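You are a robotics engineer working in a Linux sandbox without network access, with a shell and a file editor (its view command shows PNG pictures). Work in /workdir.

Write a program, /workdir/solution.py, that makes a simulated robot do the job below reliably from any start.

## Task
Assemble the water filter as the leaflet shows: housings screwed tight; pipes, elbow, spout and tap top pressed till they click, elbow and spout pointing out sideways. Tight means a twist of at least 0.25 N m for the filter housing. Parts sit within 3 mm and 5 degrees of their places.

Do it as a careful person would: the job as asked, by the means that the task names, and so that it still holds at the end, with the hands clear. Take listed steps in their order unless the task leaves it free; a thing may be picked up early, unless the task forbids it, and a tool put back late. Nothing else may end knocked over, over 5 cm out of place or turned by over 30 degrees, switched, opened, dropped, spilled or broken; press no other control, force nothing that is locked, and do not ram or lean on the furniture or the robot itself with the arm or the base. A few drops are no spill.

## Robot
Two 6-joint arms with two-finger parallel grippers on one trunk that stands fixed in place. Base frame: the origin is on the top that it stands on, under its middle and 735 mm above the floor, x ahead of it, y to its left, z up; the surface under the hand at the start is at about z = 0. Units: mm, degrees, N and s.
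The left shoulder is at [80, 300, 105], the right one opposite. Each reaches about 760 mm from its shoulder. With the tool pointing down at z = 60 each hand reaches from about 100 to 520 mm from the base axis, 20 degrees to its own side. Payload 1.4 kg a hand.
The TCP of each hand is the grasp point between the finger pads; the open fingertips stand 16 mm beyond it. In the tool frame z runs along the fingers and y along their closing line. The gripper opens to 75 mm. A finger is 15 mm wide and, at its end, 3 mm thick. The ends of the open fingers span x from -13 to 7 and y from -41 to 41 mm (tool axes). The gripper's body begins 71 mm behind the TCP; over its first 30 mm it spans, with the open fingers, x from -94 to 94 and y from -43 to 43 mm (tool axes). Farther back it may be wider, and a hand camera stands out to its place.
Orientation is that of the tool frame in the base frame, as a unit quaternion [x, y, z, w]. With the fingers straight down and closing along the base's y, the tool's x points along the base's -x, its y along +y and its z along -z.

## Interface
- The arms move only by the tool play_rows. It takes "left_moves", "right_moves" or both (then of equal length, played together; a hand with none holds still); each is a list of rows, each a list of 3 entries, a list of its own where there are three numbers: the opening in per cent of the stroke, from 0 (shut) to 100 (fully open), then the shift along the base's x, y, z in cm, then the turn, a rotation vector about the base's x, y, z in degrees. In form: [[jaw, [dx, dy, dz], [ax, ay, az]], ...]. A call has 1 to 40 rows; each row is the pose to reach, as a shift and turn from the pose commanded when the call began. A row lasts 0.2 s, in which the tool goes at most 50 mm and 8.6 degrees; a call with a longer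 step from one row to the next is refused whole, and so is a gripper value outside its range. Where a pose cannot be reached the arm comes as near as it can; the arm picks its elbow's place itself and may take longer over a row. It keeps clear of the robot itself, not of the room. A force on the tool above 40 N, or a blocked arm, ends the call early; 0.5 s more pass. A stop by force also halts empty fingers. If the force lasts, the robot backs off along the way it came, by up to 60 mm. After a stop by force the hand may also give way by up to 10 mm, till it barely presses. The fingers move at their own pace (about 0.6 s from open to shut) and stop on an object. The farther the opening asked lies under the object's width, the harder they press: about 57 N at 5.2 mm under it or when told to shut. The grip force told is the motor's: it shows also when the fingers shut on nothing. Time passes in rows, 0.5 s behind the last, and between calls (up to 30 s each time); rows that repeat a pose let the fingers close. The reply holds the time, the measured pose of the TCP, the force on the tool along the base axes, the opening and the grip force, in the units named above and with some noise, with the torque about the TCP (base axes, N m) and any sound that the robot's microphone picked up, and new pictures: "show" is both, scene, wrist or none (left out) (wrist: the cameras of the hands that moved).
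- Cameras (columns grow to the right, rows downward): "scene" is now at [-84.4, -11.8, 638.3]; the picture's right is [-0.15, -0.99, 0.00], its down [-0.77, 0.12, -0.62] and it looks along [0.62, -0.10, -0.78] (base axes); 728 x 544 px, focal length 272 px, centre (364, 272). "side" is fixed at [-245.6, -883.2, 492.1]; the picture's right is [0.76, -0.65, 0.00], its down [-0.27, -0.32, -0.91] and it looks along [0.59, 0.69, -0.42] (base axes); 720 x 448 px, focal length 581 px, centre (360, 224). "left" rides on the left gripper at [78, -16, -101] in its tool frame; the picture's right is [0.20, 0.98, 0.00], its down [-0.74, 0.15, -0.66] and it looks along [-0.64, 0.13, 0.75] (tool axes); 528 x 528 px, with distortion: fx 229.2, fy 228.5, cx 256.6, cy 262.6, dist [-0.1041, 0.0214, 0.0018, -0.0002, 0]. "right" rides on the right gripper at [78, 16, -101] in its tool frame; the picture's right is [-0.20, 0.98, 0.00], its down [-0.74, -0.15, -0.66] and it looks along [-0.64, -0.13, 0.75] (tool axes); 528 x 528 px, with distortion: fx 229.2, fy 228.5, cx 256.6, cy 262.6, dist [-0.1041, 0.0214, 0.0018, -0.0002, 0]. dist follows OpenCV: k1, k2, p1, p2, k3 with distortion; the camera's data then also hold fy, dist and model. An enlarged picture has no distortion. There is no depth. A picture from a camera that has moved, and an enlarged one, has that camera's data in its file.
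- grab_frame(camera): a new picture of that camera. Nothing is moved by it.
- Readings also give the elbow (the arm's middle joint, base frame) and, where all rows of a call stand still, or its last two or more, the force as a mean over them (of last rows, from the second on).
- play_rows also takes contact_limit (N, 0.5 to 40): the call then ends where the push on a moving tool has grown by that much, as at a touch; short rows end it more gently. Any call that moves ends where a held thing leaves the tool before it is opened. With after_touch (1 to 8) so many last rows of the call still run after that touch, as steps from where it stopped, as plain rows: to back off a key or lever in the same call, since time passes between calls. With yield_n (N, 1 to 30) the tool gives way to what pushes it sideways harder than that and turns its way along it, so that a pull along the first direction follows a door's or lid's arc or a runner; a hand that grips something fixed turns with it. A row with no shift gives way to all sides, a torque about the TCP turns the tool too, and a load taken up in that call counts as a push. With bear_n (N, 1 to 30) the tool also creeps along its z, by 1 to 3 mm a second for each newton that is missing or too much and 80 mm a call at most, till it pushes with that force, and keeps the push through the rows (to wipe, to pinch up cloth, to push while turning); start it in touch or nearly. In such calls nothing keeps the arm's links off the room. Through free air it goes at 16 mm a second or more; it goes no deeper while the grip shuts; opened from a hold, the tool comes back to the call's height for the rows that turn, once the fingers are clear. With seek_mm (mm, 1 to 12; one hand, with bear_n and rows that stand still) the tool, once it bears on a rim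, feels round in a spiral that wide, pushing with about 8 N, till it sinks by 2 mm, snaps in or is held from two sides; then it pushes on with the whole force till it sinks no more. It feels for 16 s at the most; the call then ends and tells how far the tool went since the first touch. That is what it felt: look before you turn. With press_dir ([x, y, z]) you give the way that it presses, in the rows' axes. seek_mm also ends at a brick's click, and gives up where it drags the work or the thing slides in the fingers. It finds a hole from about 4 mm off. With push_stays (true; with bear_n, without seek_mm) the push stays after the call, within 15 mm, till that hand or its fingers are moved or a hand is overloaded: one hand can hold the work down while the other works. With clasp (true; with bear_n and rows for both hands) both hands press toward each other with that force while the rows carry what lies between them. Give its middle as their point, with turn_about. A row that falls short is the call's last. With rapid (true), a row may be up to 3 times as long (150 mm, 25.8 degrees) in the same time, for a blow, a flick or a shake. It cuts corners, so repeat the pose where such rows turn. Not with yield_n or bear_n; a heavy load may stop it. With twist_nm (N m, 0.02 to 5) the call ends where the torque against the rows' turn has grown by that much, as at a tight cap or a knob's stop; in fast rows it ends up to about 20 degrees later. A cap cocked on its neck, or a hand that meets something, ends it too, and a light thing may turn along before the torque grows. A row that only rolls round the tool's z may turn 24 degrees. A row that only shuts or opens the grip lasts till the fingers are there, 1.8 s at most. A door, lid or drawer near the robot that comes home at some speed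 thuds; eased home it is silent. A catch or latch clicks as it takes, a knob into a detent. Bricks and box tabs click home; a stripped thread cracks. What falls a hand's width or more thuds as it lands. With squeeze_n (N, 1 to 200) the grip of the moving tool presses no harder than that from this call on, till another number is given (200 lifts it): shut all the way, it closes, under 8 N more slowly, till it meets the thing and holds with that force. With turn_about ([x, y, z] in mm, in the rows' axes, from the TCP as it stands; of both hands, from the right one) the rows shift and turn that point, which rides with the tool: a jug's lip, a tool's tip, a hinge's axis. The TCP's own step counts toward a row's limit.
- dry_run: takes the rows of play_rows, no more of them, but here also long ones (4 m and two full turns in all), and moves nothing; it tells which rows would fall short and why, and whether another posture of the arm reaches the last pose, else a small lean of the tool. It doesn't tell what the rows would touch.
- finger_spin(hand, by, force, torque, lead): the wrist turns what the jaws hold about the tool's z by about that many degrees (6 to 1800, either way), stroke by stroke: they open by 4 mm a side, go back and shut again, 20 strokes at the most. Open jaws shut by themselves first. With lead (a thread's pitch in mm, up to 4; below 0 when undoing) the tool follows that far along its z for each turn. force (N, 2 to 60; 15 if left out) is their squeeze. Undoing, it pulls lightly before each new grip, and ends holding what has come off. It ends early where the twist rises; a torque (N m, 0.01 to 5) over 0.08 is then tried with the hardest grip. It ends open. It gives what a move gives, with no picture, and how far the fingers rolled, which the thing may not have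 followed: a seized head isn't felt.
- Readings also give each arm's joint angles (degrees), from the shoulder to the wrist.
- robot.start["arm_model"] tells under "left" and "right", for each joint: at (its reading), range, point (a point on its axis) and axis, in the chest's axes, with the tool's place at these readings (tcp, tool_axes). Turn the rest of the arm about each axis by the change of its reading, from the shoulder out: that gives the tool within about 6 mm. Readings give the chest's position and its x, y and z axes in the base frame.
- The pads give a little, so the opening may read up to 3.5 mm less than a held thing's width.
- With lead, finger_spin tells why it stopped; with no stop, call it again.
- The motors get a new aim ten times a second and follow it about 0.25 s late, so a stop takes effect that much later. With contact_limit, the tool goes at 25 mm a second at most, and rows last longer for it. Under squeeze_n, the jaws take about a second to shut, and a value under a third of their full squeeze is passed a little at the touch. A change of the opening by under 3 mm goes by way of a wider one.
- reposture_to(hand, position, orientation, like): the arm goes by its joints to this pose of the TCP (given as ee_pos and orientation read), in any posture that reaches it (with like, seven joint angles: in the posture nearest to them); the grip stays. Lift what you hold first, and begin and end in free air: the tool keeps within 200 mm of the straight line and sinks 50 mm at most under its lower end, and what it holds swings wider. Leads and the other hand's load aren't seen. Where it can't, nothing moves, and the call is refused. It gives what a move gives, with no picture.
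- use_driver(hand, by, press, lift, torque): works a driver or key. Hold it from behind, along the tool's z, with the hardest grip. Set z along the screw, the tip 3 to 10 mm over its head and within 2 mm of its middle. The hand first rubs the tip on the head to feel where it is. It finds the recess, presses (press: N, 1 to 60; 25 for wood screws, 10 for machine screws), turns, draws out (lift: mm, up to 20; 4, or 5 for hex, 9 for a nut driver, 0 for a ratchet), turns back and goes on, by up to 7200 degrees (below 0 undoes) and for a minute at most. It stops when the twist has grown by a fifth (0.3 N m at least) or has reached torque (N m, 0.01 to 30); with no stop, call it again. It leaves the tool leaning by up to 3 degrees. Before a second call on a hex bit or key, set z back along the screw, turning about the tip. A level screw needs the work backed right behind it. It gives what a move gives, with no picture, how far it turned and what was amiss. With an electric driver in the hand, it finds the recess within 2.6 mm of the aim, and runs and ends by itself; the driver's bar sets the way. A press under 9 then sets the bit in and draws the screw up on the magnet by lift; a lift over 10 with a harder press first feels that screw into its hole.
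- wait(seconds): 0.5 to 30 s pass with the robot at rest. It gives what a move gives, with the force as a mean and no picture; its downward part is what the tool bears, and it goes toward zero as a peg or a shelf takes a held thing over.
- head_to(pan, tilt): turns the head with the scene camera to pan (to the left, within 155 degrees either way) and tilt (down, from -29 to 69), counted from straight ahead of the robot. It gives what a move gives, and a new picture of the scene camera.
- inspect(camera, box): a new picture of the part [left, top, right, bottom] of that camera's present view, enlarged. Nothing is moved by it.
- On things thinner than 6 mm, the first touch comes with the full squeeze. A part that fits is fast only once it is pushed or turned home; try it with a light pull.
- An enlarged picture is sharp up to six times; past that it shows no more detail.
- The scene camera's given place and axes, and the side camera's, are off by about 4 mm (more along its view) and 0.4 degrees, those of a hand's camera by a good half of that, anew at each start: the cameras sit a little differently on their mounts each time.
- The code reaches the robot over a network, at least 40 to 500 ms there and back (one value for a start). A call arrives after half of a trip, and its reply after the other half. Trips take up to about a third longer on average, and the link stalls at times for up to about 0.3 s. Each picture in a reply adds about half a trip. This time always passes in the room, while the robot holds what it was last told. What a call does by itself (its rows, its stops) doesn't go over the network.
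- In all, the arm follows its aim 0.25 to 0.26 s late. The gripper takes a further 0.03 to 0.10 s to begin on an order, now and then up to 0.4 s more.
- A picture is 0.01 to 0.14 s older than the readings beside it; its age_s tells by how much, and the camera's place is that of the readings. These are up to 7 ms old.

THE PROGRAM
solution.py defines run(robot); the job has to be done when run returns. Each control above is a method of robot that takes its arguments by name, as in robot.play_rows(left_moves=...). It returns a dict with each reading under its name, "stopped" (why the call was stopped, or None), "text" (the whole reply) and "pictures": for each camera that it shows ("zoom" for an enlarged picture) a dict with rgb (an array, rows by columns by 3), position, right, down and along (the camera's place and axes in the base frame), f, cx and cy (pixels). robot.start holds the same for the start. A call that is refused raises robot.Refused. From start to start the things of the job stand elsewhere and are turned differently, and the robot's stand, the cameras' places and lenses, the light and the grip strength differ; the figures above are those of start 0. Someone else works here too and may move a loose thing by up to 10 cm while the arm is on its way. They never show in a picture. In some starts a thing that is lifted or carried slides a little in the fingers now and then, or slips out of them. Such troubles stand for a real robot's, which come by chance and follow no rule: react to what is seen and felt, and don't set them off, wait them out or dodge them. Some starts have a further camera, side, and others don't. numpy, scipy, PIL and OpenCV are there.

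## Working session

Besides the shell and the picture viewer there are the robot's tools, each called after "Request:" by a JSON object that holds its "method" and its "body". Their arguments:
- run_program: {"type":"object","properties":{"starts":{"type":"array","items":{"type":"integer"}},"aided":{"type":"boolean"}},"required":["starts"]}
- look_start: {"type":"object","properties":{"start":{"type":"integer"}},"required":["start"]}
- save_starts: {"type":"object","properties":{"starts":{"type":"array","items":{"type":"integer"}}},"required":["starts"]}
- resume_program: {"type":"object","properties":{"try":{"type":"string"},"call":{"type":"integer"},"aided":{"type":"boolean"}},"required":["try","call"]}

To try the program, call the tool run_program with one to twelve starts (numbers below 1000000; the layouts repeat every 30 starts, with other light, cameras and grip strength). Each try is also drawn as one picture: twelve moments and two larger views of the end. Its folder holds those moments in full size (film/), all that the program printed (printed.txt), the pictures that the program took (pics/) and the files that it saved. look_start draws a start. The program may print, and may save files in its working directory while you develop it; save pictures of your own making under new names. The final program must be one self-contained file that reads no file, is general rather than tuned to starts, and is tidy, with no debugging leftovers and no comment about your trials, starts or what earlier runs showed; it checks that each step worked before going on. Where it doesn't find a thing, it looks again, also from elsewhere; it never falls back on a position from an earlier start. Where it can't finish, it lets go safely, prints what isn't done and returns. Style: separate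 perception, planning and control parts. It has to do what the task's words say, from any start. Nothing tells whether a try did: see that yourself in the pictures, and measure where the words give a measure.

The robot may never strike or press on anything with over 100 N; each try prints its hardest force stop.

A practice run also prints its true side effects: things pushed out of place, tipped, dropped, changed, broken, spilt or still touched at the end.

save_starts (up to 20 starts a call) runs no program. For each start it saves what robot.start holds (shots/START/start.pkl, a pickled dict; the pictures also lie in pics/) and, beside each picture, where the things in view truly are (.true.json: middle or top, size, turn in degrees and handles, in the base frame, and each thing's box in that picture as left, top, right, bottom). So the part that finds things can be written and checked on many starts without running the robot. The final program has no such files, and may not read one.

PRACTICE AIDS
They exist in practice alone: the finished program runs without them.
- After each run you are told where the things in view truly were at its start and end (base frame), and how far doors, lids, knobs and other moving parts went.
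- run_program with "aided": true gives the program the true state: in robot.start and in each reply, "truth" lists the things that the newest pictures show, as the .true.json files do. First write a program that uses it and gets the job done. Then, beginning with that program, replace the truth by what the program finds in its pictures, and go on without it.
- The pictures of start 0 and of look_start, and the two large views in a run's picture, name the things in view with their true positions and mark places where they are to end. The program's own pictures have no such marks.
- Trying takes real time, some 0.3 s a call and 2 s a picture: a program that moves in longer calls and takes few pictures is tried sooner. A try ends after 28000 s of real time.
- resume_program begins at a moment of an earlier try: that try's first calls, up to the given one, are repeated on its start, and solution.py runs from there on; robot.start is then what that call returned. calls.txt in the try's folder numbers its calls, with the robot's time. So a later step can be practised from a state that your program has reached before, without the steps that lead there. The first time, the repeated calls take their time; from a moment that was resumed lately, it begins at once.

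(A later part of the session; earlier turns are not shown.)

```bash
cd /workdir && cat src/s60_grasps.py
```

```text
from s50_calibration import *  #DEV

# ======================================================================================
# PLANNING, GRASPS: how a part can be held, and by which route it gets to its place.
# Costs are pure numbers; putting a part down and taking it anew costs REGRASP.
# ======================================================================================

NEVER = 1e3
REGRASP = 7.0
PLAY = 13.0
LIFT = 38.0
SPINS = 24
PARKED = np.array([0.0, -28.0, 68.0, 50.0, 0.0, 0.0]) * DEG


def opening_for(width):
    return np.minimum(width + PLAY, FULL_OPENING)


def pinches(kind):
    """Tool poses (part frame) that put a grip line between the pads, with the widths and the length held."""
    small = kind.shape.reach < 40
    angles = np.arange(0, 360, 7.5 if small else 15.0) * DEG
    for a, b, half, closing in kind.grips:
        a, b = (np.array([0.0, 0.0, p]) if np.isscalar(p) else np.array(p, float) for p in (a, b))
        axis, length = unit(b - a), norm(b - a)
        if closing is not None:
            closings = [closing, -closing]
        elif kind.is_round:
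            closings = [EY]
        else:
            closings = turn(2, np.arange(12) * 30 * DEG)[:, :3, 0] @ frame_along(axis).T
        stops = [length / 2] if length < 15 else np.linspace(5.0, length - 5.0, 2 + int(length / 32))
        depths = (14.5, 12.0, 8.0) if length < 15 else (12.0, 4.0)
        line = a + np.arange(0.25, length, 0.5)[:, None] * axis
        for y, stop, depth in itertools.product(closings, stops, depths):
            z = -np.outer(np.cos(angles), axis) + np.outer(np.sin(angles), np.cross(y, axis))
            T = pose(np.stack([np.cross(y, z), np.tile(y, (len(z), 1)), z], -1), a + stop * axis)
            T = T @ shift(x=-max(-4.0, (FINGER_FRONT + finger_back(depth)) / 2), z=-depth)
            x, _, deep = np.moveaxis(apply(inverse(T), line), -1, 0)
            held = ((np.abs(deep) < FINGER_TIP - 0.8) & (x < FINGER_FRONT - 1.2) & (x > finger_back(deep) + 1.2)).sum(1) / 2
            yield T[held > 1.4], np.full((held > 1.4).sum(), 2.0 * half), held[held > 1.4]


class Grasps:
    """Ways to hold a part: T (tool in the part's frame), width, cost, and how far the hand backs off to be clear."""

    def __init__(self, T, width, cost, back):
        self.T, self.width, self.cost, self.back = T, width, cost, back

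    def __len__(self):
        return len(self.T)

    def subset(self, keep):
        return Grasps(self.T[keep], self.width[keep], self.cost[keep], self.back[keep])

    def plus(self, T, width, back):
        return Grasps(np.r_[self.T, [T]], np.r_[self.width, width], np.r_[self.cost, 0.0], np.r_[self.back, back])


@functools.lru_cache(maxsize=None)
def grasps_of(kind, hand):
    T, width, held = (np.concatenate(v) for v in zip(*pinches(kind)))
    body = Obstacles([kind.body])
    lever = norm(np.cross(T[:, :3, 1], apply(T, np.array([0.0, 0.0, 8.0])) - kind.shape.skin.mean(0)))
    grasps = Grasps(T, width, 14.0 / (held + 2.0) + lever / (20.0 + 2.0 * held) + 8.0 / width, np.full(len(T), NEVER))

    def gaps(some, opening, back):
        points = apply(some.T @ shift(z=-back), hand_points(hand, opening))
        return body.gaps(points, HAND[:, 3] + (HAND[:, 2] < -30) * HAND[:, 5]).min(1)

    grasps = grasps.subset(gaps(grasps, grasps.width, 0.0) > -1.0)
    for back in np.arange(0.0, 100.0, 9.0):
        todo = np.nonzero(grasps.back == NEVER)[0]
        some = grasps.subset(todo)
        gap = gaps(some, opening_for(some.width), back)
        grasps.back[todo] = np.where(gap < 3.0, np.inf, np.where((gap > 13.0) & (back > 20.0), back, NEVER))
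    return grasps.subset(grasps.back < NEVER)


def reach_cost(margin):
    """From the room that the joints have left."""
    return np.where(margin > 2.5 * DEG, 2.5 * ramp(margin, 14 * DEG, 2.5 * DEG) ** 2, NEVER)


class Surroundings:
    """What one arm, and the part that it holds, must keep clear of."""

    def __init__(self, world, arms, hand, without=()):
        self.hand, self.arm, self.world = hand, arms[hand].kinematics(), world
        neighbour = [arm_solid(other(hand), arms[other(hand)].q)]
        self.all = Obstacles(world.obstacles(without).solids + neighbour)
        self.strays = Obstacles(world.fixed + [part.solid() for part in world.loose() if part not in without])

    def hand_gaps(self, tools, opening):
        return self.all.gaps(apply(tools, hand_points(self.hand, opening)), HAND[:, 3] + HAND[:, 5]).min(-1)

    def arm_gaps(self, q):
        """The room round the arm, and between the hand and the arm's own foot and upper link."""
        frames = self.arm.frames(q)
        gaps = self.all.gaps(arm_points(frames), ARM[:, 4]).min(-1)
        own = apply(inverse(frames[1]) @ frames[6], hand_points(self.hand, FULL_OPENING)[::3])
        return np.minimum(gaps, UPPER_ARM.gaps(own, HAND[::3, 3]).min(-1))


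UPPER_ARM = Obstacles([Rods.of([rod(-45, 264, 50, ANY)])])


class Options:
    """The ways in which one hand can take or leave a part at one station. A candidate is a grasp with a pose of
    the part. Its cost is hopeful until it has been checked against the surroundings."""

    def __init__(self, around, kind, grasps, station, poses, ids, extra=0.0, rise=LIFT * EZ, seated=False):
        self.around, self.kind, self.grasps, self.station, self.rise, self.seated = around, kind, grasps, station, rise, seated
        tools = station @ poses @ grasps.T[ids]
        q, margin = around.arm.solve(tools)
        stretch = ramp(norm(tools[:, :2, 3] - ARM_FOOT[around.hand][:2]), 380.0, 700.0)
        cost = reach_cost(margin) + extra + 2.0 * stretch
        self.kept = np.nonzero(cost < NEVER)[0]
        self.poses, self.ids, self.q, self.cost = poses, ids[self.kept], q[self.kept].astype(np.float32), cost[self.kept]
        self.checked = np.zeros(len(self.ids), bool)

    def part_pose(self, k):
        return self.station @ self.poses[self.kept[k]]

    def tool(self, k):
        return self.part_pose(k) @ self.grasps.T[self.ids[k]]

    def by_grasp(self):
        costs = np.full(len(self.grasps), NEVER, np.float32)
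        np.minimum.at(costs, self.ids, self.cost)
        return costs

    def best_for(self, grasp):
        return int(np.where(self.ids == grasp, self.cost, np.inf).argmin())

    def check(self, other_costs, count=60):
        """Checks the most promising candidates: the hand open on its way in, and shut with the part raised."""
        total = np.where(self.checked, np.inf, self.cost + other_costs[self.ids])
        some = np.argsort(total)[:count]
        some = some[~self.checked[some]]
        self.checked[some] = True
        around, tools, grasps = self.around, self.tool(some), self.grasps.subset(self.ids[some])
        rises = self.rise * np.linspace(0.0, 1.0, 2 + int(norm(self.rise) / 30))[1:, None]
        keys = np.stack([tools @ shift(z=-grasps.back * share) for share in (0.0, 0.4, 1.0)]
                        + [lifted(tools, rise) for rise in rises])
        q, margin = around.arm.solve(keys)
        margin = np.where(np.abs(q - q[0]).max((0, 2)) < 70 * DEG, margin, 0.0)
        self.cost[some] += np.maximum(reach_cost(margin[[2, -1]].min(0) + 1.0 * DEG) - reach_cost(margin[0]), 0.0)
        fine = self.cost[some] < NEVER
        some, keys, q, width = some[fine], keys[:, fine], q[:, fine], grasps.width[fine]
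        gaps = np.minimum(around.hand_gaps(keys[:3], opening_for(width)).min(0), around.hand_gaps(keys[3:], width).min(0))
        gaps = np.minimum(gaps, around.arm_gaps(q[[0, 2, -1]]).min(0) - 5.0)
        hulls = apply(self.part_pose(some), self.kind.hull) + np.r_[np.zeros((1, 3)), rises[:1] / 2, rises][:, None, None]
        carried = (around.strays if self.seated else around.all).gaps(hulls, far=5.0)
        scraped = (np.minimum(carried[0], 0.0) - carried[1:]).max((0, 2)) > 2.0
        self.cost[some] += np.where((gaps < -0.5) | scraped, NEVER, 2.5 * ramp(gaps, 5.0, -0.5) ** 2)


def every_way(kind, grasps, spins=SPINS):
    """All pairs of a grasp and a move that leaves the part looking the same."""
    equals = kind.equals(spins)
    return np.repeat(equals, len(grasps), 0), np.tile(np.arange(len(grasps)), len(equals))


def floor_gaps(hand, tools, width):
    """How far the open hand stays above z = 0."""
    heights = (hand_points(hand, opening_for(width)) @ tools[:, 2, :3, None])[..., 0] + tools[:, 2, 3:]
    return (heights - HAND[:, 3] - HAND[:, 5]).min(1)


def set_on_floor(kind, T):
    return lifted(T, -apply(T, kind.corners)[..., 2].min(-1)[..., None] * EZ)


@functools.lru_cache(maxsize=None)
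def resting_poses(kind):
    return [set_on_floor(kind, rest @ pose(position=-kind.shape.middle)) for rest in kind.rests]


def floor_ways(kind, hand, grasps, rest, leaving):
    """The ways to take a part that rests on z = 0, or to leave it there; it may then be let go leaning
    by half the angle that would tip it over. Returns the part's poses, the grasps and extra costs."""
    equals, ids = every_way(kind, grasps, 12 if abs(rest[2, 2]) < 0.9 else SPINS)
    poses = rest @ equals
    tools = poses @ grasps.T[ids]
    likely = (tools[:, 2, 2] < -0.1) & (np.abs(tools[:, 2, 1]) < 0.55)
    poses, ids, tools = poses[likely], ids[likely], tools[likely]
    extra = np.where(floor_gaps(hand, tools, grasps.width[ids]) > 0.0, 0.0, NEVER)
    skin = apply(rest, kind.shape.skin)
    feet, heading = skin[skin[:, 2] < 1.2] - skin.mean(0), unit(tools[:, :3, 2] * (1, 1, 0) + 1e-9 * EX)
    tipping = np.arctan2((feet @ -heading.T).max(0), skin[:, 2].mean())
    for lean in np.array([5.0, 11.0, 18.0, 26.0, 34.0]) * DEG if leaving else ():
        some = np.nonzero((extra == NEVER) & (lean < 0.55 * tipping))[0]
        if len(some):
            tilts = pose(Rotation.from_rotvec(np.cross(heading[some], -EZ) * lean).as_matrix())
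            leaning = set_on_floor(kind, tilts @ poses[some])
            fine = floor_gaps(hand, leaning @ grasps.T[ids[some]], grasps.width[ids[some]]) > 1.0
            poses[some[fine]], extra[some[fine]] = leaning[fine], 0.5 + 3.0 * lean / tipping[some[fine]]
    fine = extra < NEVER
    return poses[fine], ids[fine], extra[fine]


def free_spots(world, kind, without):
    """Level places with room round them, spread over the reach of both arms."""
    x, y = np.meshgrid(np.arange(130.0, 520.0, 15.0), world.board[1, 3] + np.arange(-570.0, 571.0, 15.0))
    cells = np.stack([x.ravel(), y.ravel(), np.zeros(x.size)], 1)
    cells[:, 2] = world.floor(cells)
    radius = kind.shape.reach + 6.0
    level = (world.floor(cells[:, None] + radius * circle(np.eye(3), 12)) == cells[:, 2:]).all(1)
    cells = cells[level & (np.abs(cells[:, 1] - world.board[1, 3]) < TABLE_HALF_WIDTH - radius - 30.0)]
    things = Obstacles([solid for solid in world.obstacles(without).solids if solid not in world.floors])
    room = things.gaps(cells + 6.0 * EZ, radius, far=45.0)
    headroom = things.gaps(cells + 110.0 * EZ, far=130.0)
    spots = []
    for aim in ((330, 0), (210, 0), (430, 0), (320, 140), (320, -140), (340, 320), (340, -320), (260, 480), (260, -480)):
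        score = np.where(room > 8.0, room + 0.4 * headroom, -NEVER) - 0.5 * norm(cells[:, :2] - aim)
        if len(score) and score.max() > -40.0 and all(norm(cells[score.argmax()] - spot) > 45.0 for spot in spots):
            spots.append(cells[score.argmax()])
    return spots


def seating_cost(hand, kind, tools, place):
    """Seating is easier where the camera looks down on the place and the hand pushes straight."""
    camera = apply(tools, CAMERA_AT[hand]) - apply(place, np.zeros(3))
    blind = ramp(unit(camera) @ place[:3, 2], 0.55, 0.1)
    return 3.0 * blind + (1.0 + tools[:, :3, 2] @ place[:3, 2]) * (3.0 if kind.finish == "click" else 1.0)


class Leg:
    """One carry: a hand takes the part by a grasp and leaves it at a station."""

    def __init__(self, grasp, take, leave, cost, final):
        self.hand, self.cost, self.final = leave.around.hand, cost, final
        self.T, self.width, self.back = leave.grasps.T[grasp], leave.grasps.width[grasp], leave.grasps.back[grasp]
        k = leave.best_for(grasp)
        self.target, self.rise, self.seated = leave.part_pose(k), leave.rise, leave.seated
        if take is not None:
            self.source, self.lift = take.part_pose(take.best_for(grasp)), take.rise


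class Router:
    """Finds the cheapest route for a part: straight to its place, or by way of stops at which it is taken anew.
    Without a place, any stop is the goal. holding: (hand, grasp, width, back) if the part is in a hand."""

    def __init__(self, world, arms, part, place, holding=None, ignoring=(), favour=None):
        self.world, self.part, self.kind, self.place = world, part, part.kind, place
        self.around = {hand: Surroundings(world, arms, hand, [part, *ignoring]) for hand in HANDS}
        self.grasps = {hand: grasps_of(part.kind, hand) for hand in HANDS}
        self.first, self.last, self.stops, self.start = {}, {}, [], {}
        if holding:
            self.grasps[holding[0]] = self.grasps[holding[0]].plus(*holding[1:])
        for hand, grasps in self.grasps.items():
            self.start[hand] = np.full(len(grasps), NEVER, np.float32)
            if holding:
                self.start[hand][-1] = 0.0 if hand == holding[0] else NEVER
            else:
                self.first[hand] = self.first_options(hand, favour)
            if place is not None:
                self.last[hand] = self.seat_options(hand, place)

    def first_options(self, hand, favour):
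        """favour: (hand, joints) from which the part has already been looked at."""
        kind, grasps, T = self.kind, self.grasps[hand], self.part.T
        poses, ids = every_way(kind, grasps)
        likely = (T[2, :3] @ (poses[:, :3, :3] @ grasps.T[ids, :3, 2:3]))[:, 0] < 0.3
        socketed = self.world.base_solids()[0].distance(T[None, :3, 3])[0] < 12.0 and T[2, 2] > 0.9
        options = Options(self.around[hand], kind, grasps, T, poses[likely], ids[likely], seated=socketed,
                          rise=max(LIFT, socketed * kind.hover) * EZ)
        if favour:
            options.cost += 2.5 * (ramp(np.abs(options.q - favour[1]).max(1), 0.15, 0.7) if hand == favour[0] else 1.0)
        return options

    def seat_options(self, hand, place):
        kind, grasps = self.kind, self.grasps[hand]
        poses, ids = every_way(kind, grasps)
        extra = seating_cost(hand, kind, place @ poses @ grasps.T[ids], place)
        return Options(self.around[hand], kind, grasps, place, poses, ids, extra, kind.hover * place[:3, 2], seated=True)

    def add_stops(self):
        """A stop is (options for leaving, options for taking), each for both hands."""
        kind, spots = self.kind, free_spots(self.world, self.kind, [self.part] * (self.place is not None))
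        for rest in resting_poses(kind):
            ways = [{hand: floor_ways(kind, hand, self.grasps[hand], rest, leaving) for hand in HANDS} for leaving in (1, 0)]
            yaws = [0.0] if kind.is_round and abs(rest[2, 2]) > 0.9 else np.arange(12) * 30 * DEG
            for spot, yaw in itertools.product(spots, yaws):
                station = pose(position=spot) @ turn(2, yaw)
                self.stops.append([{hand: Options(self.around[hand], kind, self.grasps[hand], station, *way[hand])
                                    for hand in HANDS} for way in ways])
        if kind in (ELBOW, SPOUT) and self.place is not None:
            for yaw in np.arange(1, 12) * 30 * DEG:
                options = {hand: self.seat_options(hand, self.place @ turn(2, yaw)) for hand in HANDS}
                self.stops.append([options, options])

    def search(self, rounds):
        """The first leg of the cheapest route, checking only what the cheapest routes so far rely on."""
        tables = {(way, hand): np.array([stop[way][hand].by_grasp() for stop in self.stops]).reshape(-1, len(grasps))
                  for way in (0, 1) for hand, grasps in self.grasps.items()}
        for _ in range(rounds):
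            legs, cost = self.cheapest(tables)
            if cost >= NEVER:
                return None
            sound = True
            for hand, grasp, take, leave, before, after in legs:
                for (options, stop), way, rest in ((take, 1, after), (leave, 0, before)):
                    if options is not None and not options.checked[options.best_for(grasp)]:
                        options.check(rest)
                        sound = False
                        if stop is not None:
                            tables[way, hand][stop] = options.by_grasp()
                            tables[1 - way, hand][stop] = self.stops[stop][1 - way][hand].by_grasp()
            if sound:
                _, grasp, take, leave, _, _ = legs[0]
                return Leg(grasp, take[0], leave[0], cost, leave[1] is None)
        return None

    def cheapest(self, tables):
        """Dynamic programming backward from the place, over up to three stops."""
        last = {hand: self.last[hand].by_grasp() if self.last else np.full(len(self.grasps[hand]), NEVER) for hand in HANDS}
        holding, lying = [last], []
        for _ in range(3 if self.stops else 0):
            takes = [(tables[1, hand] + self.grasps[hand].cost + holding[-1][hand]).min(1) for hand in HANDS]
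            lying.append(REGRASP + np.min(takes, 0) * bool(self.last))
            holding.append({hand: np.minimum(last[hand], (tables[0, hand] + lying[-1][:, None]).min(0)) for hand in HANDS})
        takes = {hand: (self.first[hand].by_grasp() if self.first else self.start[hand]) + self.grasps[hand].cost for hand in HANDS}
        source, legs, cost = {hand: (self.first.get(hand), None) for hand in HANDS}, [], None
        while True:
            ahead = holding.pop()
            hand = min(HANDS, key=lambda h: (takes[h] + ahead[h]).min())
            grasp = int((takes[hand] + ahead[hand]).argmin())
            cost = float(takes[hand][grasp] + ahead[hand][grasp]) if cost is None else cost
            after = ahead[hand] + self.grasps[hand].cost
            if cost >= NEVER or last[hand][grasp] <= ahead[hand][grasp]:
                return legs + [(hand, grasp, source[hand], (self.last.get(hand), None), takes[hand], after)], cost
            stop = int((tables[0, hand][:, grasp] + lying.pop()).argmin())
            legs.append((hand, grasp, source[hand], (self.stops[stop][0][hand], stop), takes[hand], after))
            if not self.last:
                return legs, cost
            takes = {h: tables[1, h][stop] + self.grasps[h].cost for h in HANDS}
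            source = {h: (self.stops[stop][1][h], stop) for h in HANDS}

    def can_take(self):
        """Whether any grasp reaches the part where it lies."""
        for hand, options in self.first.items():
            while not options.checked.all() and not (options.cost[options.checked] < NEVER).any():
                options.check(self.grasps[hand].cost, 250)
        return any((options.cost[options.checked] < NEVER).any() for options in self.first.values())

    def best(self):
        if self.first and not self.can_take():
            return None
        direct = self.search(120) if self.last else None
        if direct is not None and direct.cost < REGRASP + 6.0:
            return direct
        self.add_stops()
        return self.search(250) or direct
```

```bash
cd /workdir && cat src/s40_finding.py
```

```text
from s30_vision import *  #DEV

# ======================================================================================
# PERCEPTION, HIGH LEVEL: the model of the table, and finding things in pictures.
# ======================================================================================

FAINT = 0.68


class Part:
    """One part: loose, held or fitted. T is its pose in the robot's frame."""

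    def __init__(self, kind, T, doubtful=False):
        self.kind, self.T, self.doubtful, self.place, self.held = kind, T, doubtful, None, False

    @property
    def middle(self):
        return apply(self.T, self.kind.shape.middle)

    def solid(self):
        return self.kind.body.moved(self.T)

    def screen(self):
        return self.kind.shape.opaque.moved(self.T)


class World:
    """What is known of the things on the table."""

    def __init__(self, board):
        self.board, self.base, self.parts = board, None, []
        self.fixed = [TABLE_BLOCK] + ROBOT_SOLIDS + [solid.moved(board) for solid in BOARD_SOLIDS]
        self.floors = [TABLE_BLOCK, self.fixed[1 + len(ROBOT_SOLIDS)]]
        self.fittings = ROBOT_SOLIDS + [solid.moved(board) for solid in BOARD_SOLIDS[1:-2]]

    def set_base(self, T):
        self.base = T
        for part in self.parts:
            if part.place is not None:
                part.T = T @ part.place

    def standing(self, without=()):
        return [part for part in self.parts if not part.held and part not in without]

    def loose(self, kind=None):
        return [part for part in self.standing() if part.place is None and kind in (None, part.kind)]

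    def base_solids(self):
        return [] if self.base is None else [BASE_BLOCK.moved(self.base), BASE.rods.moved(self.base)]

    def obstacles(self, without=()):
        return Obstacles(self.fixed + self.base_solids() + [part.solid() for part in self.standing(without)])

    def screens(self, without=(), base=True):
        """The solids that can hide something."""
        solids = [part.screen() for part in self.standing(without)]
        return solids + self.fittings[-4:] + (self.base_solids() if base else [])

    def floor(self, points):
        """The height of the table or of the board under points."""
        low, high = BOARD_BLOCK.bounds()
        local = points[..., :2] - self.board[:2, 3]
        return BOARD_TOP * ((local > low[:2]) & (local < high[:2])).all(-1)

    def on_table(self, points):
        local = points[..., :2] - self.board[:2, 3]
        return (points[..., 0] > 20.0) & (local[..., 0] < 370.0) & (np.abs(local[..., 1]) < TABLE_HALF_WIDTH)


def from_above(view, height, low, high, step):
    """The colours of a level plane as a map (rows along x), and where on it each cell lies."""
    x, y = np.meshgrid(np.arange(low[0], high[0], step), np.arange(low[1], high[1], step), indexing="ij")
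    cells = np.stack([x, y, np.full_like(x, height)], -1)
    return sample(view.colours(), view.project(cells)), cells


def rough_board(view):
    """The board is the tan rectangle on the grey table."""
    colours, cells = from_above(view, BOARD_TOP, (60, -1000), (700, 1000), 4.0)
    tan = np.log((colours[..., 0] + 5) / (colours[..., 2] + 5))
    tan = np.where(np.abs(tan) > 0.55, 0.0, tan).astype(np.float32)
    low, high = BOARD_BLOCK.bounds()
    rim, depth, width = 10, 70, round((high[1] - low[1]) / 4)
    pattern = np.full((rim + depth, width + 2 * rim), -1.0, np.float32)
    pattern[rim:, rim:-rim] = 0.0
    pattern[rim:, rim:-rim] = -pattern.sum() / (depth * width)
    match = cv2.filter2D(tan, -1, pattern, anchor=(0, 0))[:-rim - depth, :-width - 2 * rim]
    row, column = np.unravel_index(match.argmax(), match.shape)
    return pose(position=cells[row + rim, column + rim] - (low[0] + 2, low[1] + 2, 0))


def white_balance(view, board):
    """The leaflet's paper tells the colour of the light."""
    across, up = np.meshgrid(np.linspace(-430, -30, 40), np.linspace(0.05, 0.6, 12))
    paper = np.stack([177 + 153 * up, across, 264 * up], -1).reshape(1, -1, 3)
    colours = sample(view.colours(), view.project(apply(board, paper[0]))[None])[0]
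    white = np.median(colours[colours.sum(1) >= np.median(colours.sum(1))], 0)
    return np.clip(white / white[1], 0.85, 1.15)


def measure_board(views, rough):
    """Fits the board, which is level and square to the robot. Returns its pose and the correction of the camera."""
    seen, _ = fit_pose(rough, lambda T: [Outline(v, BOARD, T) for v in views], rough, information(12.0, 0.6),
                       widths=(14.0, 9.0, 6.0, 3.0, 1.5, 1.0))
    eye = pose(position=views[0].eye)
    board = eye @ pose(seen[:3, :3].T) @ inverse(eye) @ seen
    board[2, 3] = BOARD_TOP
    return board, board @ inverse(seen)


def quality(outlines, slack=1.5):
    """The share of outlines that lies on edges, and the evidence (mm of edge) that this gives."""
    found, length = sum(outline.tally(slack) for outline in outlines) + np.array([0.0, 1e-6])
    return found / length, found - 0.3 * length


def base_guesses(view, world):
    """Likely poses of the base, a white slab with dark necks, in a view of the whole table."""
    step, size = 4.0, 101
    top = world.board[:3, 3] + (0, 0, BASE_HEIGHT)
    colours, cells = from_above(view, top[2], top[:2] - (400, 700), top[:2] + (370, 700), step)
    white = np.log(colours.min(-1) + 10) + np.log(0.6 + 0.4 * tint_likeness(colours, NEUTRAL))
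    flat = cells.reshape(-1, 3)
    unseen = view.covered(world.fittings[:6]).astype(np.float32)
    unseen = (sample(unseen, view.project(cells)) > 0) | ~world.on_table(flat).reshape(white.shape)
    white = np.where(unseen, np.median(white[~unseen]), white).astype(np.float32)
    grid = np.stack(np.meshgrid(*[(np.arange(size) - size // 2) * step] * 2, indexing="ij"), -1)
    guesses = []
    for yaw in np.arange(0, 360, 5) * DEG:
        local = grid @ turn(2, yaw)[:2, :2]
        border = (np.abs(local) - (165, 70)).max(-1)
        necks = np.min([norm(local - xy) for xy in NECKS], 0) < 22
        light, dark = (border < -3) & ~necks, (border > 8) & (border < 28)
        pattern = light / light.sum() - 0.6 * dark / dark.sum() - 0.4 * necks / necks.sum()
        match = cv2.filter2D(white, -1, pattern.astype(np.float32), borderType=cv2.BORDER_REPLICATE)
        guesses.append((match.max(), pose(position=flat[match.argmax()]) @ turn(2, yaw)))
    guesses.sort(key=lambda guess: -guess[0])
    chosen = []
    for _, T in guesses:
        if all(norm(difference(T, C) * (1, 1, 1, 150, 150, 150)) > 35 for C in chosen):
            chosen.append(T)
    return chosen[:4] + [chosen[0] @ turn(2, math.pi)]


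def fit_base(views, world, T, firmness, widths):
    screens = world.screens(base=False)
    outlines_at = lambda T: [Outline(view, BASE, T, screens) for view in views]
    T, gained = fit_pose(T, outlines_at, T, firmness, widths)
    return T, gained, quality(outlines_at(T))


def find_base(wide, views, world):
    """The pose of the base, or None."""
    firmness, halves = information((15.0, 15.0, 2.0), (1.2, 1.2, 5.0)), [view.halved() for view in views]
    fits = [fit_base(halves, world, T, firmness, (8.0, 5.0, 3.0, 1.5)) for T in base_guesses(wide, world)]
    T, _, (share, _) = fit_base(views, world, max(fits, key=lambda fit: fit[2][1])[0], firmness, (3.0, 1.5, 1.0))
    return T if share > 0.4 else None


@functools.lru_cache(maxsize=None)
def attitudes(kind):
    """The ways in which a loose part may be turned about its middle, closely enough for a search:
    the number of the rest or lean, the rotation, and the height of the middle."""
    shape, chosen = search_shape(kind), []
    count = 4 * int(np.clip(round(shape.reach / 6), 3, 15))
    for group, rest in enumerate(kind.rests[:1] if kind is SPOUT else kind.rests + kind.leans):
        for T in turn(2, np.arange(count) * 2 * math.pi / count) @ rest @ pose(position=-shape.middle):
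            if all(kind.apart(T, C)[1] > 1.2 * math.pi / count for g, C, _ in chosen if g == group):
                chosen.append((group, T, -apply(T, shape.skin)[:, 2].min()))
    return chosen


def search_shape(kind):
    return SPOUT_STEM if kind is SPOUT else kind.shape


def search_maps(view, kind, known):
    """The view's edges as far as they could be those of the part."""
    maps = view.edge_maps(2)
    if kind.colour in (RED, GREEN, BLUE, ORANGE):
        width = 2 * round((9.0 if kind is PIPE else 1.0) / view.table_scale()) + 5
        likeness = np.where(known, 0.0, view.tint(kind.colour)).astype(np.float32)
        maps = (maps * (0.2 + 0.8 * cv2.dilate(likeness, np.ones((width, width), np.uint8)))).astype(np.uint8)
    return np.where(known, np.uint8(70), maps)


def standing_at(view, world, attitude, pixel):
    """The pose of a part that has its middle at a pixel."""
    _, T, height = attitude
    return lifted(T, view.on_plane(pixel, height + world.floor(view.on_plane(pixel, height + BOARD_TOP)[0]))[0])


def likely_spots(view, kind, world, known, region, count):
    """Where the part's outline fits the view's edges best: scores and points. known and region are masks."""
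    shape, maps = search_shape(kind), search_maps(view, kind, known)
    width = max(3, round(min(shape.reach, 32.0) / view.table_scale()))
    density = lambda mask: cv2.blur((mask & ~known).astype(np.float32), (2 * width + 1,) * 2)
    if kind.colour in (RED, GREEN, BLUE, ORANGE):
        region = region & (density(view.tint(kind.colour) > 0.5) > 0.03)
    else:
        region = region & (density(maps.max(0) > 110) > 0.1) & (density(view.tint(kind.colour) > 0.5) > 0.2)
    stride = 2 if shape.reach < 40 else 3
    pixels = np.argwhere(region[::stride, ::stride])[:, ::-1] * stride
    cells = (pixels // 122) @ (1, 100)
    scores, choices, ways = np.zeros(len(pixels)), np.zeros(len(pixels), int), attitudes(kind)
    for name in np.unique(cells):
        members = np.nonzero(cells == name)[0]
        centre = pixels[members].mean(0).round()
        for k, way in enumerate(ways):
            outline = Outline(view, shape, standing_at(view, world, way, centre), None, max(3.5, shape.reach / 10))
            found = outline.search(pixels[members] - centre, maps)
            choices[members[found > scores[members]]] = k
            scores[members] = np.maximum(scores[members], found)
    spots = []
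    while len(spots) < count and len(scores) and scores.max() > 0.3:
        k = scores.argmax()
        spots.append((scores[k], apply(standing_at(view, world, ways[choices[k]], pixels[k]), shape.middle)))
        scores[norm(pixels - pixels[k]) < 0.5 * width + 2] = 0.0
    return spots


def come_to_rest(kind, T, eye, ground):
    """The part moved along the line of sight to the lowest place where it is clear of the ground."""
    skin = apply(T, kind.shape.skin)
    skin = skin[np.argsort(skin[:, 2])[:300]] if kind is not SPOUT else skin[::3]
    ray = eye - skin.mean(0)
    ray = ray / max(ray[2], 0.2 * norm(ray))
    rises = -skin[:, 2].min() / ray[2] + np.arange(0.0, 62.0, 2.0)
    for lot in (rises[:12], rises[12:]):
        gaps = ground.gaps(skin + lot[:, None, None] * ray, far=2.0).min(1)
        if gaps.max() > -1.2:
            k = np.argmax(gaps > -1.2)
            return lifted(T, ray * (lot[k] - gaps[k]))
    return lifted(T, ray * (rises[0] + BOARD_TOP))


def best_views(views, point, reach, count):
    """The views that have a point farthest inside them."""
    room = [min(view.project(point).min(), (view.size - view.project(point)).min()) * view.pixel_size(point)
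            - 200.0 * view.hidden(point[None])[0] for view in views]
    return [views[k] for k in np.argsort(room)[::-1][:count] if room[k] > -0.5 * reach - 200.0]


def fit_resting(view, kind, T, ground, screens, tilt, widths=((3.0, 2.0), (1.5, 1.0)), shape=None):
    """Fits a part that rests on the ground, tilting it by about so many degrees: its pose and its quality."""
    shape = shape or kind.shape
    centred = pose(position=shape.middle)
    outlines_at = lambda M: [Outline(view, shape, M @ inverse(centred), screens)]
    expected = T
    for stage in widths:
        M = come_to_rest(kind, T, view.eye, ground) @ centred
        firmness = information((8.0, 8.0, 1.5), 1.0, frame_along(view.eye - M[:3, 3]))
        firmness[3:, 3:] = information(1.0, (tilt, tilt, 15.0))[3:, 3:]
        T = fit_pose(M, outlines_at, pose(expected[:3, :3], M[:3, 3]), firmness, stage)[0] @ inverse(centred)
    outlines = outlines_at(T @ centred)
    share, evidence = quality(outlines)
    sunk = ground.gaps(apply(T, kind.hull)).min()
    doubt = min(1.0, outlines[0].share / 0.3) * ramp(sunk, -8.0, -4.0)
    return T, share * doubt, min(evidence, evidence * doubt)


def turn_spout(view, T, ground, screens):
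    """With its stem found, tries the spout's hook all the way round."""
    maps, tried = view.edge_maps(3), []
    shifts = np.array(list(itertools.product(range(-6, 7, 2), repeat=2)))
    for roll in np.arange(0, 360, 12) * DEG:
        rolled = T @ turn(2, roll)
        for pitch in {0.0, math.asin(np.clip(-rolled[2, 0] * 0.42 - rolled[2, 2], 0.0, 1.0))}:
            C = nudged(rolled, np.r_[0, 0, 0, pitch * unit(np.cross(rolled[:3, 2], EZ))])
            tried.append((Outline(view, SPOUT.shape, C, screens).search(shifts, maps).max(), C))
    tried.sort(key=lambda entry: -entry[0])
    return max((fit_resting(view, SPOUT, C, ground, screens, 8.0, ((6.0, 3.0), (2.0, 1.2))) for _, C in tried[:4]),
               key=lambda fit: fit[2])


def coarsened(view, scale):
    """The view halved until a pixel on the table is about so many millimetres wide."""
    while view.table_scale() < scale:
        view = view.halved()
    return view


class Finder:
    """Looks for parts in a set of views."""

    def __init__(self, views, world):
        self.views, self.world = views, world
        self.small = [coarsened(view, 0.9) for view in views]

    def spots(self, kind, count, known, near):
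        found = []
        for view in self.small:
            grid = np.stack(np.meshgrid(*(np.arange(0, n, 4) for n in view.size)), -1)
            region = self.world.on_table(view.on_plane(grid, 25.0))
            if near is not None:
                region &= norm(np.cross(view.rays(grid), near[0] - view.eye)) < near[1]
            region = np.kron(region.reshape(grid.shape[:2]), np.ones((4, 4), bool))[:view.size[1], :view.size[0]]
            if region.any():
                found += likely_spots(view, kind, self.world, view.covered(known + view.screens, 1), region, count)
        chosen = []
        for _, point in sorted(found, key=lambda spot: -spot[0]):
            if all(norm(np.cross(unit(point - self.views[0].eye), point - c)) > 9.0 for c in chosen):
                chosen.append(point)
        return chosen[:count]

    def identify(self, kind, point, ground, screens, known):
        """The best fit of a part round a point: pose, share of its outline seen, evidence."""
        shape = search_shape(kind)
        fits = [(None, 0.0, -1e9)]
        for view in best_views(self.views, point, shape.reach, 1):
            maps = view.made(("search", kind.name, len(known)), lambda: search_maps(view, kind, view.covered(known, 0)))
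            span = np.arange(-5, 6) * max(1, round(1.3 / view.pixel_size(point)))
            shifts, centre, best = np.array(list(itertools.product(span, span))), view.project(point), {}
            for way in attitudes(kind):
                outline = Outline(view, shape, standing_at(view, self.world, way, centre), None, max(4.0, shape.reach / 7))
                found = outline.search(shifts, maps)
                best.setdefault(way[0], []).append((found.max(), centre + shifts[found.argmax()], way))
            ranked = [sorted(group, key=lambda entry: -entry[0]) for group in best.values()]
            tried = sorted((entry for group in ranked for entry in group[:2]), key=lambda entry: -entry[0])
            for score, pixel, way in tried[:4] + [entry for entry in tried[4:] if entry[2][0] == 0][:1]:
                if score > 0.7 * tried[0][0]:
                    T, stable = standing_at(view, self.world, way, pixel), way[0] < len(kind.rests)
                    T, share, evidence = fit_resting(view, kind, T, ground, screens, 4.0 if stable else 12.0, shape=shape)
                    fits.append((T, share, evidence - (0.0 if stable else 4.0 + 0.08 * abs(evidence))))
            if kind is SPOUT and max(fit[1] for fit in fits) > 0.25:
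                return turn_spout(view, max(fits, key=lambda fit: fit[2])[0], ground, screens)
        return max(fits, key=lambda fit: fit[2])

    def candidates(self, kind, count, near=None, without=()):
        """Fits of a part, best first. near: (point, radius) narrows the search."""
        world = self.world
        known = world.fittings + world.base_solids() + [part.screen() for part in world.standing(without)]
        rims = [BOARD_RIM.moved(world.board)] if kind.colour not in (RED, GREEN, BLUE, ORANGE) else []
        ground, screens = world.obstacles(without), world.screens(without)
        fits = [self.identify(kind, point, ground, screens, known) for point in self.spots(kind, count, known + rims, near)]
        for view in self.views:
            view.release("search")
        return sorted((fit for fit in fits if fit[1] > FAINT * kind.sure), key=lambda fit: -fit[2])

    def add(self, kind, wanted, least, near=None):
        """Enters up to so many further parts of a kind into the world."""
        for T, share, _ in self.candidates(kind, 3 + 3 * wanted, near):
            part = Part(kind, T, doubtful=share < kind.sure)
            if wanted and share > least and not any(coincide(part, known) for known in self.world.standing()):
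                part.share = share  #DEV
                self.world.parts.append(part)
                wanted -= 1

    def add_missing(self, near=None):
        """Clear sightings go first, so that a poor match of one kind cannot take the place of another."""
        for strictness in (1.0, FAINT):
            for kind, wanted in missing_parts(self.world).items():
                self.add(kind, wanted, kind.sure * strictness, near)


def coincide(part, known):
    """Whether a part would take up the room of another."""
    if part.kind is known.kind and norm(part.middle - known.middle) < 0.7 * min(part.kind.shape.reach, 40.0):
        return True
    return (known.solid().distance(apply(part.T, part.kind.hull)) < -0.5).mean() > 0.12


def missing_parts(world):
    """How many parts of each kind are not accounted for, the most telling kinds first."""
    counts = {kind: sum(k is kind for k, _ in STEPS) - sum(part.kind is kind for part in world.parts)
              for kind in (HOUSING, RESIN, RING, ELBOW, PIPE, TAP, SEDIMENT, CARBON, SPOUT, TRIM, GUIDE)}
    return {kind: count for kind, count in counts.items() if count > 0}
```

```bash
cd /workdir && cat src/s30_vision.py; ls runs/009_start9 runs/009_start9/dbg | head -80
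```

```text
from s25_catalogue import *  #DEV

# ======================================================================================
# PERCEPTION, LOW LEVEL: pictures, their edges and colours, and fitting shapes to them.
# ======================================================================================

BINS = 8


def ramp(value, low, high):
    return np.clip((value - low) / (high - low), 0.0, 1.0)


class View:
    """One picture with its camera. T (camera to world) may be replaced by a better estimate."""

    def __init__(self, picture, white=(1.0, 1.0, 1.0)):
        self.rgb = np.ascontiguousarray(picture["rgb"])
        u, _, vt = np.linalg.svd(np.stack([picture["right"], picture["down"], picture["along"]], 1))
        self.told = pose(u @ vt, picture["position"])
        self.T = self.told.copy()
        self.f = np.array([picture["f"], picture.get("fy", picture["f"])], float)
        self.centre = np.array([picture["cx"], picture["cy"]], float) - 0.5
        self.dist = np.asarray(picture.get("dist", np.zeros(5)), float)
        self.size = np.array(self.rgb.shape[1::-1])
        self.white = np.asarray(white, np.float32)
        self.screens, self.blur = [], 1.0
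        self._made = {}

    @property
    def eye(self):
        return self.T[:3, 3]

    def halved(self):
        """The same view with half as many pixels each way."""
        half = copy.copy(self)
        half.size, half.f, half.centre, half._made = self.size // 2, self.f / 2, (self.centre - 0.5) / 2, {}
        half.rgb = cv2.resize(self.rgb[:half.size[1] * 2, :half.size[0] * 2], tuple(half.size.tolist()),
                              interpolation=cv2.INTER_AREA)
        half.blur = 0.6
        return half

    def project(self, points):
        c = (points - self.T[:3, 3]) @ self.T[:3, :3]
        p = c[..., :2] / np.maximum(c[..., 2:], 1e-3)
        if self.dist.any():
            p = np.clip(p, -50.0, 50.0)
            k1, k2, p1, p2, _ = self.dist
            x, y = p[..., 0], p[..., 1]
            r2 = x * x + y * y
            scale = 1 + r2 * (k1 + k2 * r2)
            p = np.stack([x * scale + 2 * p1 * x * y + p2 * (r2 + 2 * x * x),
                          y * scale + 2 * p2 * x * y + p1 * (r2 + 2 * y * y)], -1)
        return p * self.f + self.centre

    def rays(self, pixels):
        p = (np.asarray(pixels, float).reshape(-1, 2) - self.centre) / self.f
        if self.dist.any():
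            p = cv2.undistortPoints(p[:, None], np.eye(3), self.dist)[:, 0]
        return unit(np.c_[p, np.ones(len(p))]) @ self.T[:3, :3].T

    def on_plane(self, pixels, height):
        rays = self.rays(pixels)
        return self.eye + rays * ((height - self.eye[2]) / np.minimum(rays[:, 2], -1e-3))[:, None]

    def pixel_size(self, point):
        """Millimetres per pixel at a point."""
        return max((point - self.eye) @ self.T[:3, 2], 20.0) / self.f[0]

    def table_scale(self):
        """Millimetres per pixel where the middle of the picture meets the table."""
        return min(self.pixel_size(self.on_plane(self.size / 2, 0.0)[0]), 1500.0 / self.f[0])

    def inside(self, pixels, border=2):
        return ((pixels > border) & (pixels < self.size - 1 - border)).all(-1)

    def hidden(self, points, screens=()):
        """Which points are behind the robot (self.screens) or behind further solids."""
        out = np.zeros(len(points), bool)
        for screen in list(self.screens) + list(screens):
            out |= screen.hide(points, self.eye)
        return out

    def covered(self, solids, grow=2):
        """The mask of the pixels in which solids appear."""
        mask = np.zeros(self.rgb.shape[:2], np.uint8)
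        for hull in (hull for solid in solids for hull in solid.hulls()):
            if ((hull - self.eye) @ self.T[:3, 2]).min() > 5.0:
                cv2.fillConvexPoly(mask, cv2.convexHull(self.project(hull).clip(-9e3, 9e3).round().astype(np.int32)), 1)
        return cv2.dilate(mask, np.ones((2 * grow + 1,) * 2, np.uint8)) > 0

    def made(self, key, make):
        if key not in self._made:
            self._made[key] = make()
        return self._made[key]

    def release(self, name):
        self._made = {key: value for key, value in self._made.items() if key[0] != name}

    def colours(self):
        return self.made("colours", lambda: cv2.GaussianBlur(self.rgb.astype(np.float32), (0, 0), self.blur) / self.white)

    def gradients(self):
        def make():
            colours = self.colours()
            scale = 0.125 / math.sqrt(3) / (cv2.blur(colours, (7, 7)) + 14.0)
            vivid = (2.0 * np.eye(3) - 1.0 / 3.0).astype(np.float32)
            return tuple(cv2.transform(cv2.Sobel(colours, cv2.CV_32F, dx, 1 - dx) * scale, vivid) for dx in (1, 0))
        return self.made("gradients", make)

    def tint(self, tint):
        return self.made(("tint", tint), lambda: tint_likeness(self.colours(), tint))

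    def edge_maps(self, spread):
        """For each direction of the normal, how strong an edge lies within spread pixels."""
        def crests():
            gx, gy = self.gradients()
            xx, yy, xy = (cv2.GaussianBlur(cv2.transform(p, np.ones((1, 3), np.float32)), (0, 0), 1.0)
                          for p in (gx * gx, gy * gy, gx * gy))
            size, twice = cv2.cartToPolar(xx - yy, 2 * xy)
            strength = np.sqrt(size)
            nx, ny = cv2.polarToCart(np.full_like(twice, 1.5), twice / 2)
            x, y = np.meshgrid(*(np.arange(n, dtype=np.float32) for n in self.size))
            beside = np.maximum(*(cv2.remap(strength, x + s * nx, y + s * ny, cv2.INTER_LINEAR) for s in (1, -1)))
            return np.where(strength >= beside, saturate(strength), 0.0).astype(np.float32), twice

        def make():
            strength, twice = self.made("crests", crests)
            disc = cv2.getStructuringElement(cv2.MORPH_ELLIPSE, (2 * spread + 1,) * 2)
            maps = np.empty((BINS,) + strength.shape, np.uint8)
            for k in range(BINS):
                match = strength * ramp(np.cos(twice - np.float32(2 * math.pi * k / BINS)), 0.55, 0.88)
                maps[k] = cv2.blur(cv2.dilate((255 * match).astype(np.uint8), disc), (spread + 1 | 1,) * 2)
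            return maps
        return self.made(("edges", spread), make)


def saturate(strength):
    """Edge contrast (log brightness per pixel) as a share from 0 to 1."""
    square = np.maximum(strength - 0.004, 0.0) ** 2
    return square / (square + 0.016 ** 2)


def tint_likeness(colours, tint):
    """How well white-balanced colours (..., 3) suit a tint, from 0 to 1."""
    r, g, b = (colours[..., k] + 4.0 for k in range(3))
    if tint == RED:
        return ramp(r / np.maximum(g, b), 1.45, 2.0) * ramp(g / b, 1.75, 1.4)
    if tint == GREEN:
        return ramp(g / np.maximum(r, b), 1.15, 1.45)
    if tint == BLUE:
        return ramp(b / r, 1.35, 1.9) * ramp(b / g, 1.1, 1.3)
    if tint == ORANGE:
        return ramp(r / g, 1.35, 1.6) * ramp(g / b, 1.4, 1.8)
    if tint in (ANY, CHROME):
        return np.ones_like(r)
    neutral = ramp(r / b, 1.42, 1.22) * ramp(b / r, 1.6, 1.3) * ramp(g / np.maximum(r, b), 1.25, 1.1)
    if tint == WHITE:
        return neutral * ramp(g, 35.0, 70.0)
    if tint == BLACK:
        return neutral * ramp(g, 95.0, 60.0)
    return neutral


def sample(image, pixels):
    pixels = pixels.astype(np.float32)
    return cv2.remap(image, pixels[..., 0], pixels[..., 1], cv2.INTER_LINEAR, borderMode=cv2.BORDER_REPLICATE)


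class Outline:
    """The visible edge points of a shape in a view; with screens None, also those hidden or out of the picture."""

    def __init__(self, view, shape, T, screens=(), spacing=5.0):
        size = view.pixel_size(apply(T, shape.middle))
        step = 2.0 ** (round(2 * math.log2(np.clip(spacing * size, 0.7, 8.0))) / 2)
        local, tangents, outward, tints, bounds = shape.outline(apply(inverse(T), view.eye), step)
        points, R = apply(T, local), T[:3, :3]
        around = view.project(points[:, None] + 0.1 * np.r_[np.zeros((1, 3)), np.eye(3)])
        pixels, slopes = around[:, 0], (around[:, 1:] - around[:, :1]) / 0.1
        along = np.einsum("nk,nkj->nj", tangents @ R.T, slopes)
        normals = unit(np.c_[along[:, 1], -along[:, 0]])
        pull = np.einsum("nkj,nj->nk", slopes, normals)
        flip = np.where(np.sum(pull * (outward @ R.T), 1) < 0, -1.0, 1.0)[:, None]
        weights = np.clip(norm(along) * size, 0.15, 1.0)
        keep = (points - view.eye) @ view.T[:3, 2] > 10.0
        if screens is not None:
            keep &= view.inside(pixels)
            keep[keep] = ~view.hidden(points[keep] + 1.5 * unit(view.eye - points[keep]), screens)
        self.view, self.size, self.step = view, size, step
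        self.share = weights[keep].sum() / max(weights.sum(), 1e-6)
        self.local, self.points, self.pixels = local[keep], points[keep], pixels[keep]
        self.normals, self.pull = (normals * flip)[keep], (pull * flip)[keep]
        self.tints, self.bounds, self.weights = tints[keep], bounds[keep], weights[keep]

    def __len__(self):
        return len(self.pixels)

    def edges(self, span):
        """Edge crests along each normal within span pixels: offsets and how far they can be trusted."""
        shiny = (self.tints == CHROME) & self.bounds
        beyond = 3 + round(2.5 / self.size) if shiny.any() else 0
        steps, count = np.arange(-span - 1, span + 2 + beyond), 2 * span + 1
        pixels = self.pixels[:, None] + steps[:, None] * self.normals[:, None]
        gx, gy = (sample(g, pixels) for g in self.view.gradients())
        nx, ny = (self.normals[:, k, None, None].astype(np.float32) for k in (0, 1))
        across, along = norm(gx * nx + gy * ny), norm(gx * ny - gy * nx)
        before, here, after = (across[:, k:k + count] for k in range(3))
        crest = (here > before) & (here >= after)
        offsets = steps[1:count + 1] + crest * (after - before) / np.maximum(2 * (2 * here - before - after), 1e-9)
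        trust = crest * saturate(here) * ramp(along[:, 1:count + 1] / (here + 1e-9), 0.9, 0.4)
        if beyond:
            # Chrome is full of mirrored edges: its true border has a calm background beside it.
            unrest = np.max([across[shiny, k:k + count] for k in range(4, beyond + 3)], 0)
            trust[shiny] *= 0.15 + 0.85 * ramp(unrest / (here[shiny] + 0.01), 1.1, 0.45)
        tints = set(self.tints.tolist()) - {ANY, CHROME}
        if tints:
            colours = sample(self.view.colours(), pixels[:, 1:count + 1] - 2.0 * self.normals[:, None])
            for tint in tints:
                rows = self.tints == tint
                trust[rows] *= 0.15 + 0.85 * tint_likeness(colours[rows], tint)
        return offsets, trust

    def support(self, slack=1.5):
        """For each point, how well an edge of the picture runs through it."""
        if not len(self):
            return np.zeros(0)
        offsets, trust = self.edges(int(2 * slack) + 1)
        return (trust * np.exp(-0.5 * (offsets / slack) ** 2)).max(1)

    def lengths(self):
        """The length (mm) that each point stands for; inner edges count for less."""
        return self.weights * np.where(self.bounds, 1.0, 0.6) * self.step

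    def rate(self, support):
        """From the support of each point (..., n) to a share. The weakest third of the outline, by place
        or by direction, counts extra, so that a mere pair of straight lines does not pass for a part."""
        lengths, offsets = self.lengths(), self.pixels - self.pixels.mean(0)
        axis = np.linalg.eigh(offsets.T @ offsets)[1][:, 1]
        along = offsets @ axis
        place = np.minimum(3 * (along - along.min()) / (np.ptp(along) + 1e-6), 2).astype(int)
        way = np.round(np.arctan2(self.normals @ axis, self.normals @ (-axis[1], axis[0])) / math.pi * 3).astype(int) % 3
        groups = np.c_[np.ones(len(self)), np.eye(3)[place], np.eye(3)[way]] * lengths[:, None]
        groups = groups[:, groups.sum(0) > 0.07 * lengths.sum()]
        shares = support @ (groups / (groups.sum(0) + 0.5)).astype(np.float32)
        return (0.6 * shares[..., 0] + 0.4 * shares.min(-1)) * lengths.sum() / (lengths.sum() + 8.0)

    def tally(self, slack=1.5):
        """The length (mm) of the outline that lies on edges, and its whole visible length."""
        if len(self) < 4:
            return np.zeros(2)
        return np.array([self.rate(self.support(slack)), 1.0]) * self.lengths().sum()

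    def search(self, shifts, maps):
        """The score on a view's edge maps for each shift (pixels) of the whole outline."""
        if len(self) < 4:
            return np.zeros(len(shifts))
        bins = np.round(np.arctan2(self.normals[:, 1], self.normals[:, 0]) / math.pi * BINS).astype(np.int32) % BINS
        width, height = self.view.size
        x, y = (np.round(self.pixels[:, k]).astype(np.int32) + np.round(shifts[:, k, None]).astype(np.int32)
                for k in (0, 1))
        found = maps.reshape(-1)[(bins * height + y.clip(0, height - 1)) * width + x.clip(0, width - 1)]
        found[(x < 0) | (x >= width) | (y < 0) | (y >= height)] = 60
        return self.rate(found) / 255


def information(shift_mm, turn_deg, axes=np.eye(3)):
    """Inverse covariance of a pose step from standard deviations along and about the given axes."""
    out = np.zeros((6, 6))
    out[:3, :3] = axes @ np.diag(np.broadcast_to(shift_mm, 3).astype(float) ** -2) @ axes.T
    out[3:, 3:] = axes @ np.diag((np.broadcast_to(turn_deg, 3) * DEG) ** -2) @ axes.T
    return out


def fit_pose(T, outlines_at, expected, firmness, widths=(6.0, 3.0, 1.5, 1.0)):
    """Moves the pose T till the outlines that it gives lie on edges, held toward the expected pose.
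    Returns the pose and the information that the pictures gave."""
    gained = np.zeros((6, 6))
    for width in widths:
        terms = []
        for outline in outlines_at(T):
            if len(outline) > 3:
                slopes = np.c_[outline.pull, np.cross(outline.points - T[:3, 3], outline.pull)]
                terms.append((slopes, outline.weights) + outline.edges(int(2.5 * width) + 2))
        if not terms:
            break
        slopes, weights, offsets, trust = (np.concatenate(v) for v in zip(*terms))
        rows, columns = np.nonzero(trust > 0.02)
        offsets, trust = offsets[rows, columns], trust[rows, columns]
        step, away = np.zeros(6), difference(T, expected)
        for sigma in width * np.array([1.0, 1.0, 0.8, 0.8, 0.65, 0.65]):
            belief = trust * np.exp(-0.5 * ((offsets - (slopes @ step)[rows]) / sigma) ** 2)
            total = np.bincount(rows, belief, len(slopes))
            aim = np.bincount(rows, belief * offsets, len(slopes)) / (total + 1e-9)
            weighted = slopes.T * (weights * total / (total + 0.15) / (2.0 * sigma) ** 2)
            gained = weighted @ slopes
            step = np.linalg.solve(gained + firmness, weighted @ aim - firmness @ away)
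        T = nudged(T, step)
    return T, gained
runs/009_start9:
calls.txt
dbg
film
film.png
log.txt
pics
printed.txt
solution.py

runs/009_start9/dbg:
001.jpg
002.jpg
003.jpg
004.jpg
005.jpg
006.jpg
007.jpg
008.jpg
009.jpg
010.jpg
011.jpg
012.jpg
013.jpg
014.jpg
015.jpg
016.jpg
017.jpg
018.jpg
019.jpg
020.jpg
021.jpg
022.jpg
023.jpg
024.jpg
025.jpg
026.jpg
027.jpg
028.jpg
029.jpg
030.jpg
031.jpg
032.jpg
033.jpg
034.jpg
035.jpg
036.jpg
037.jpg
038.jpg
039.jpg
```

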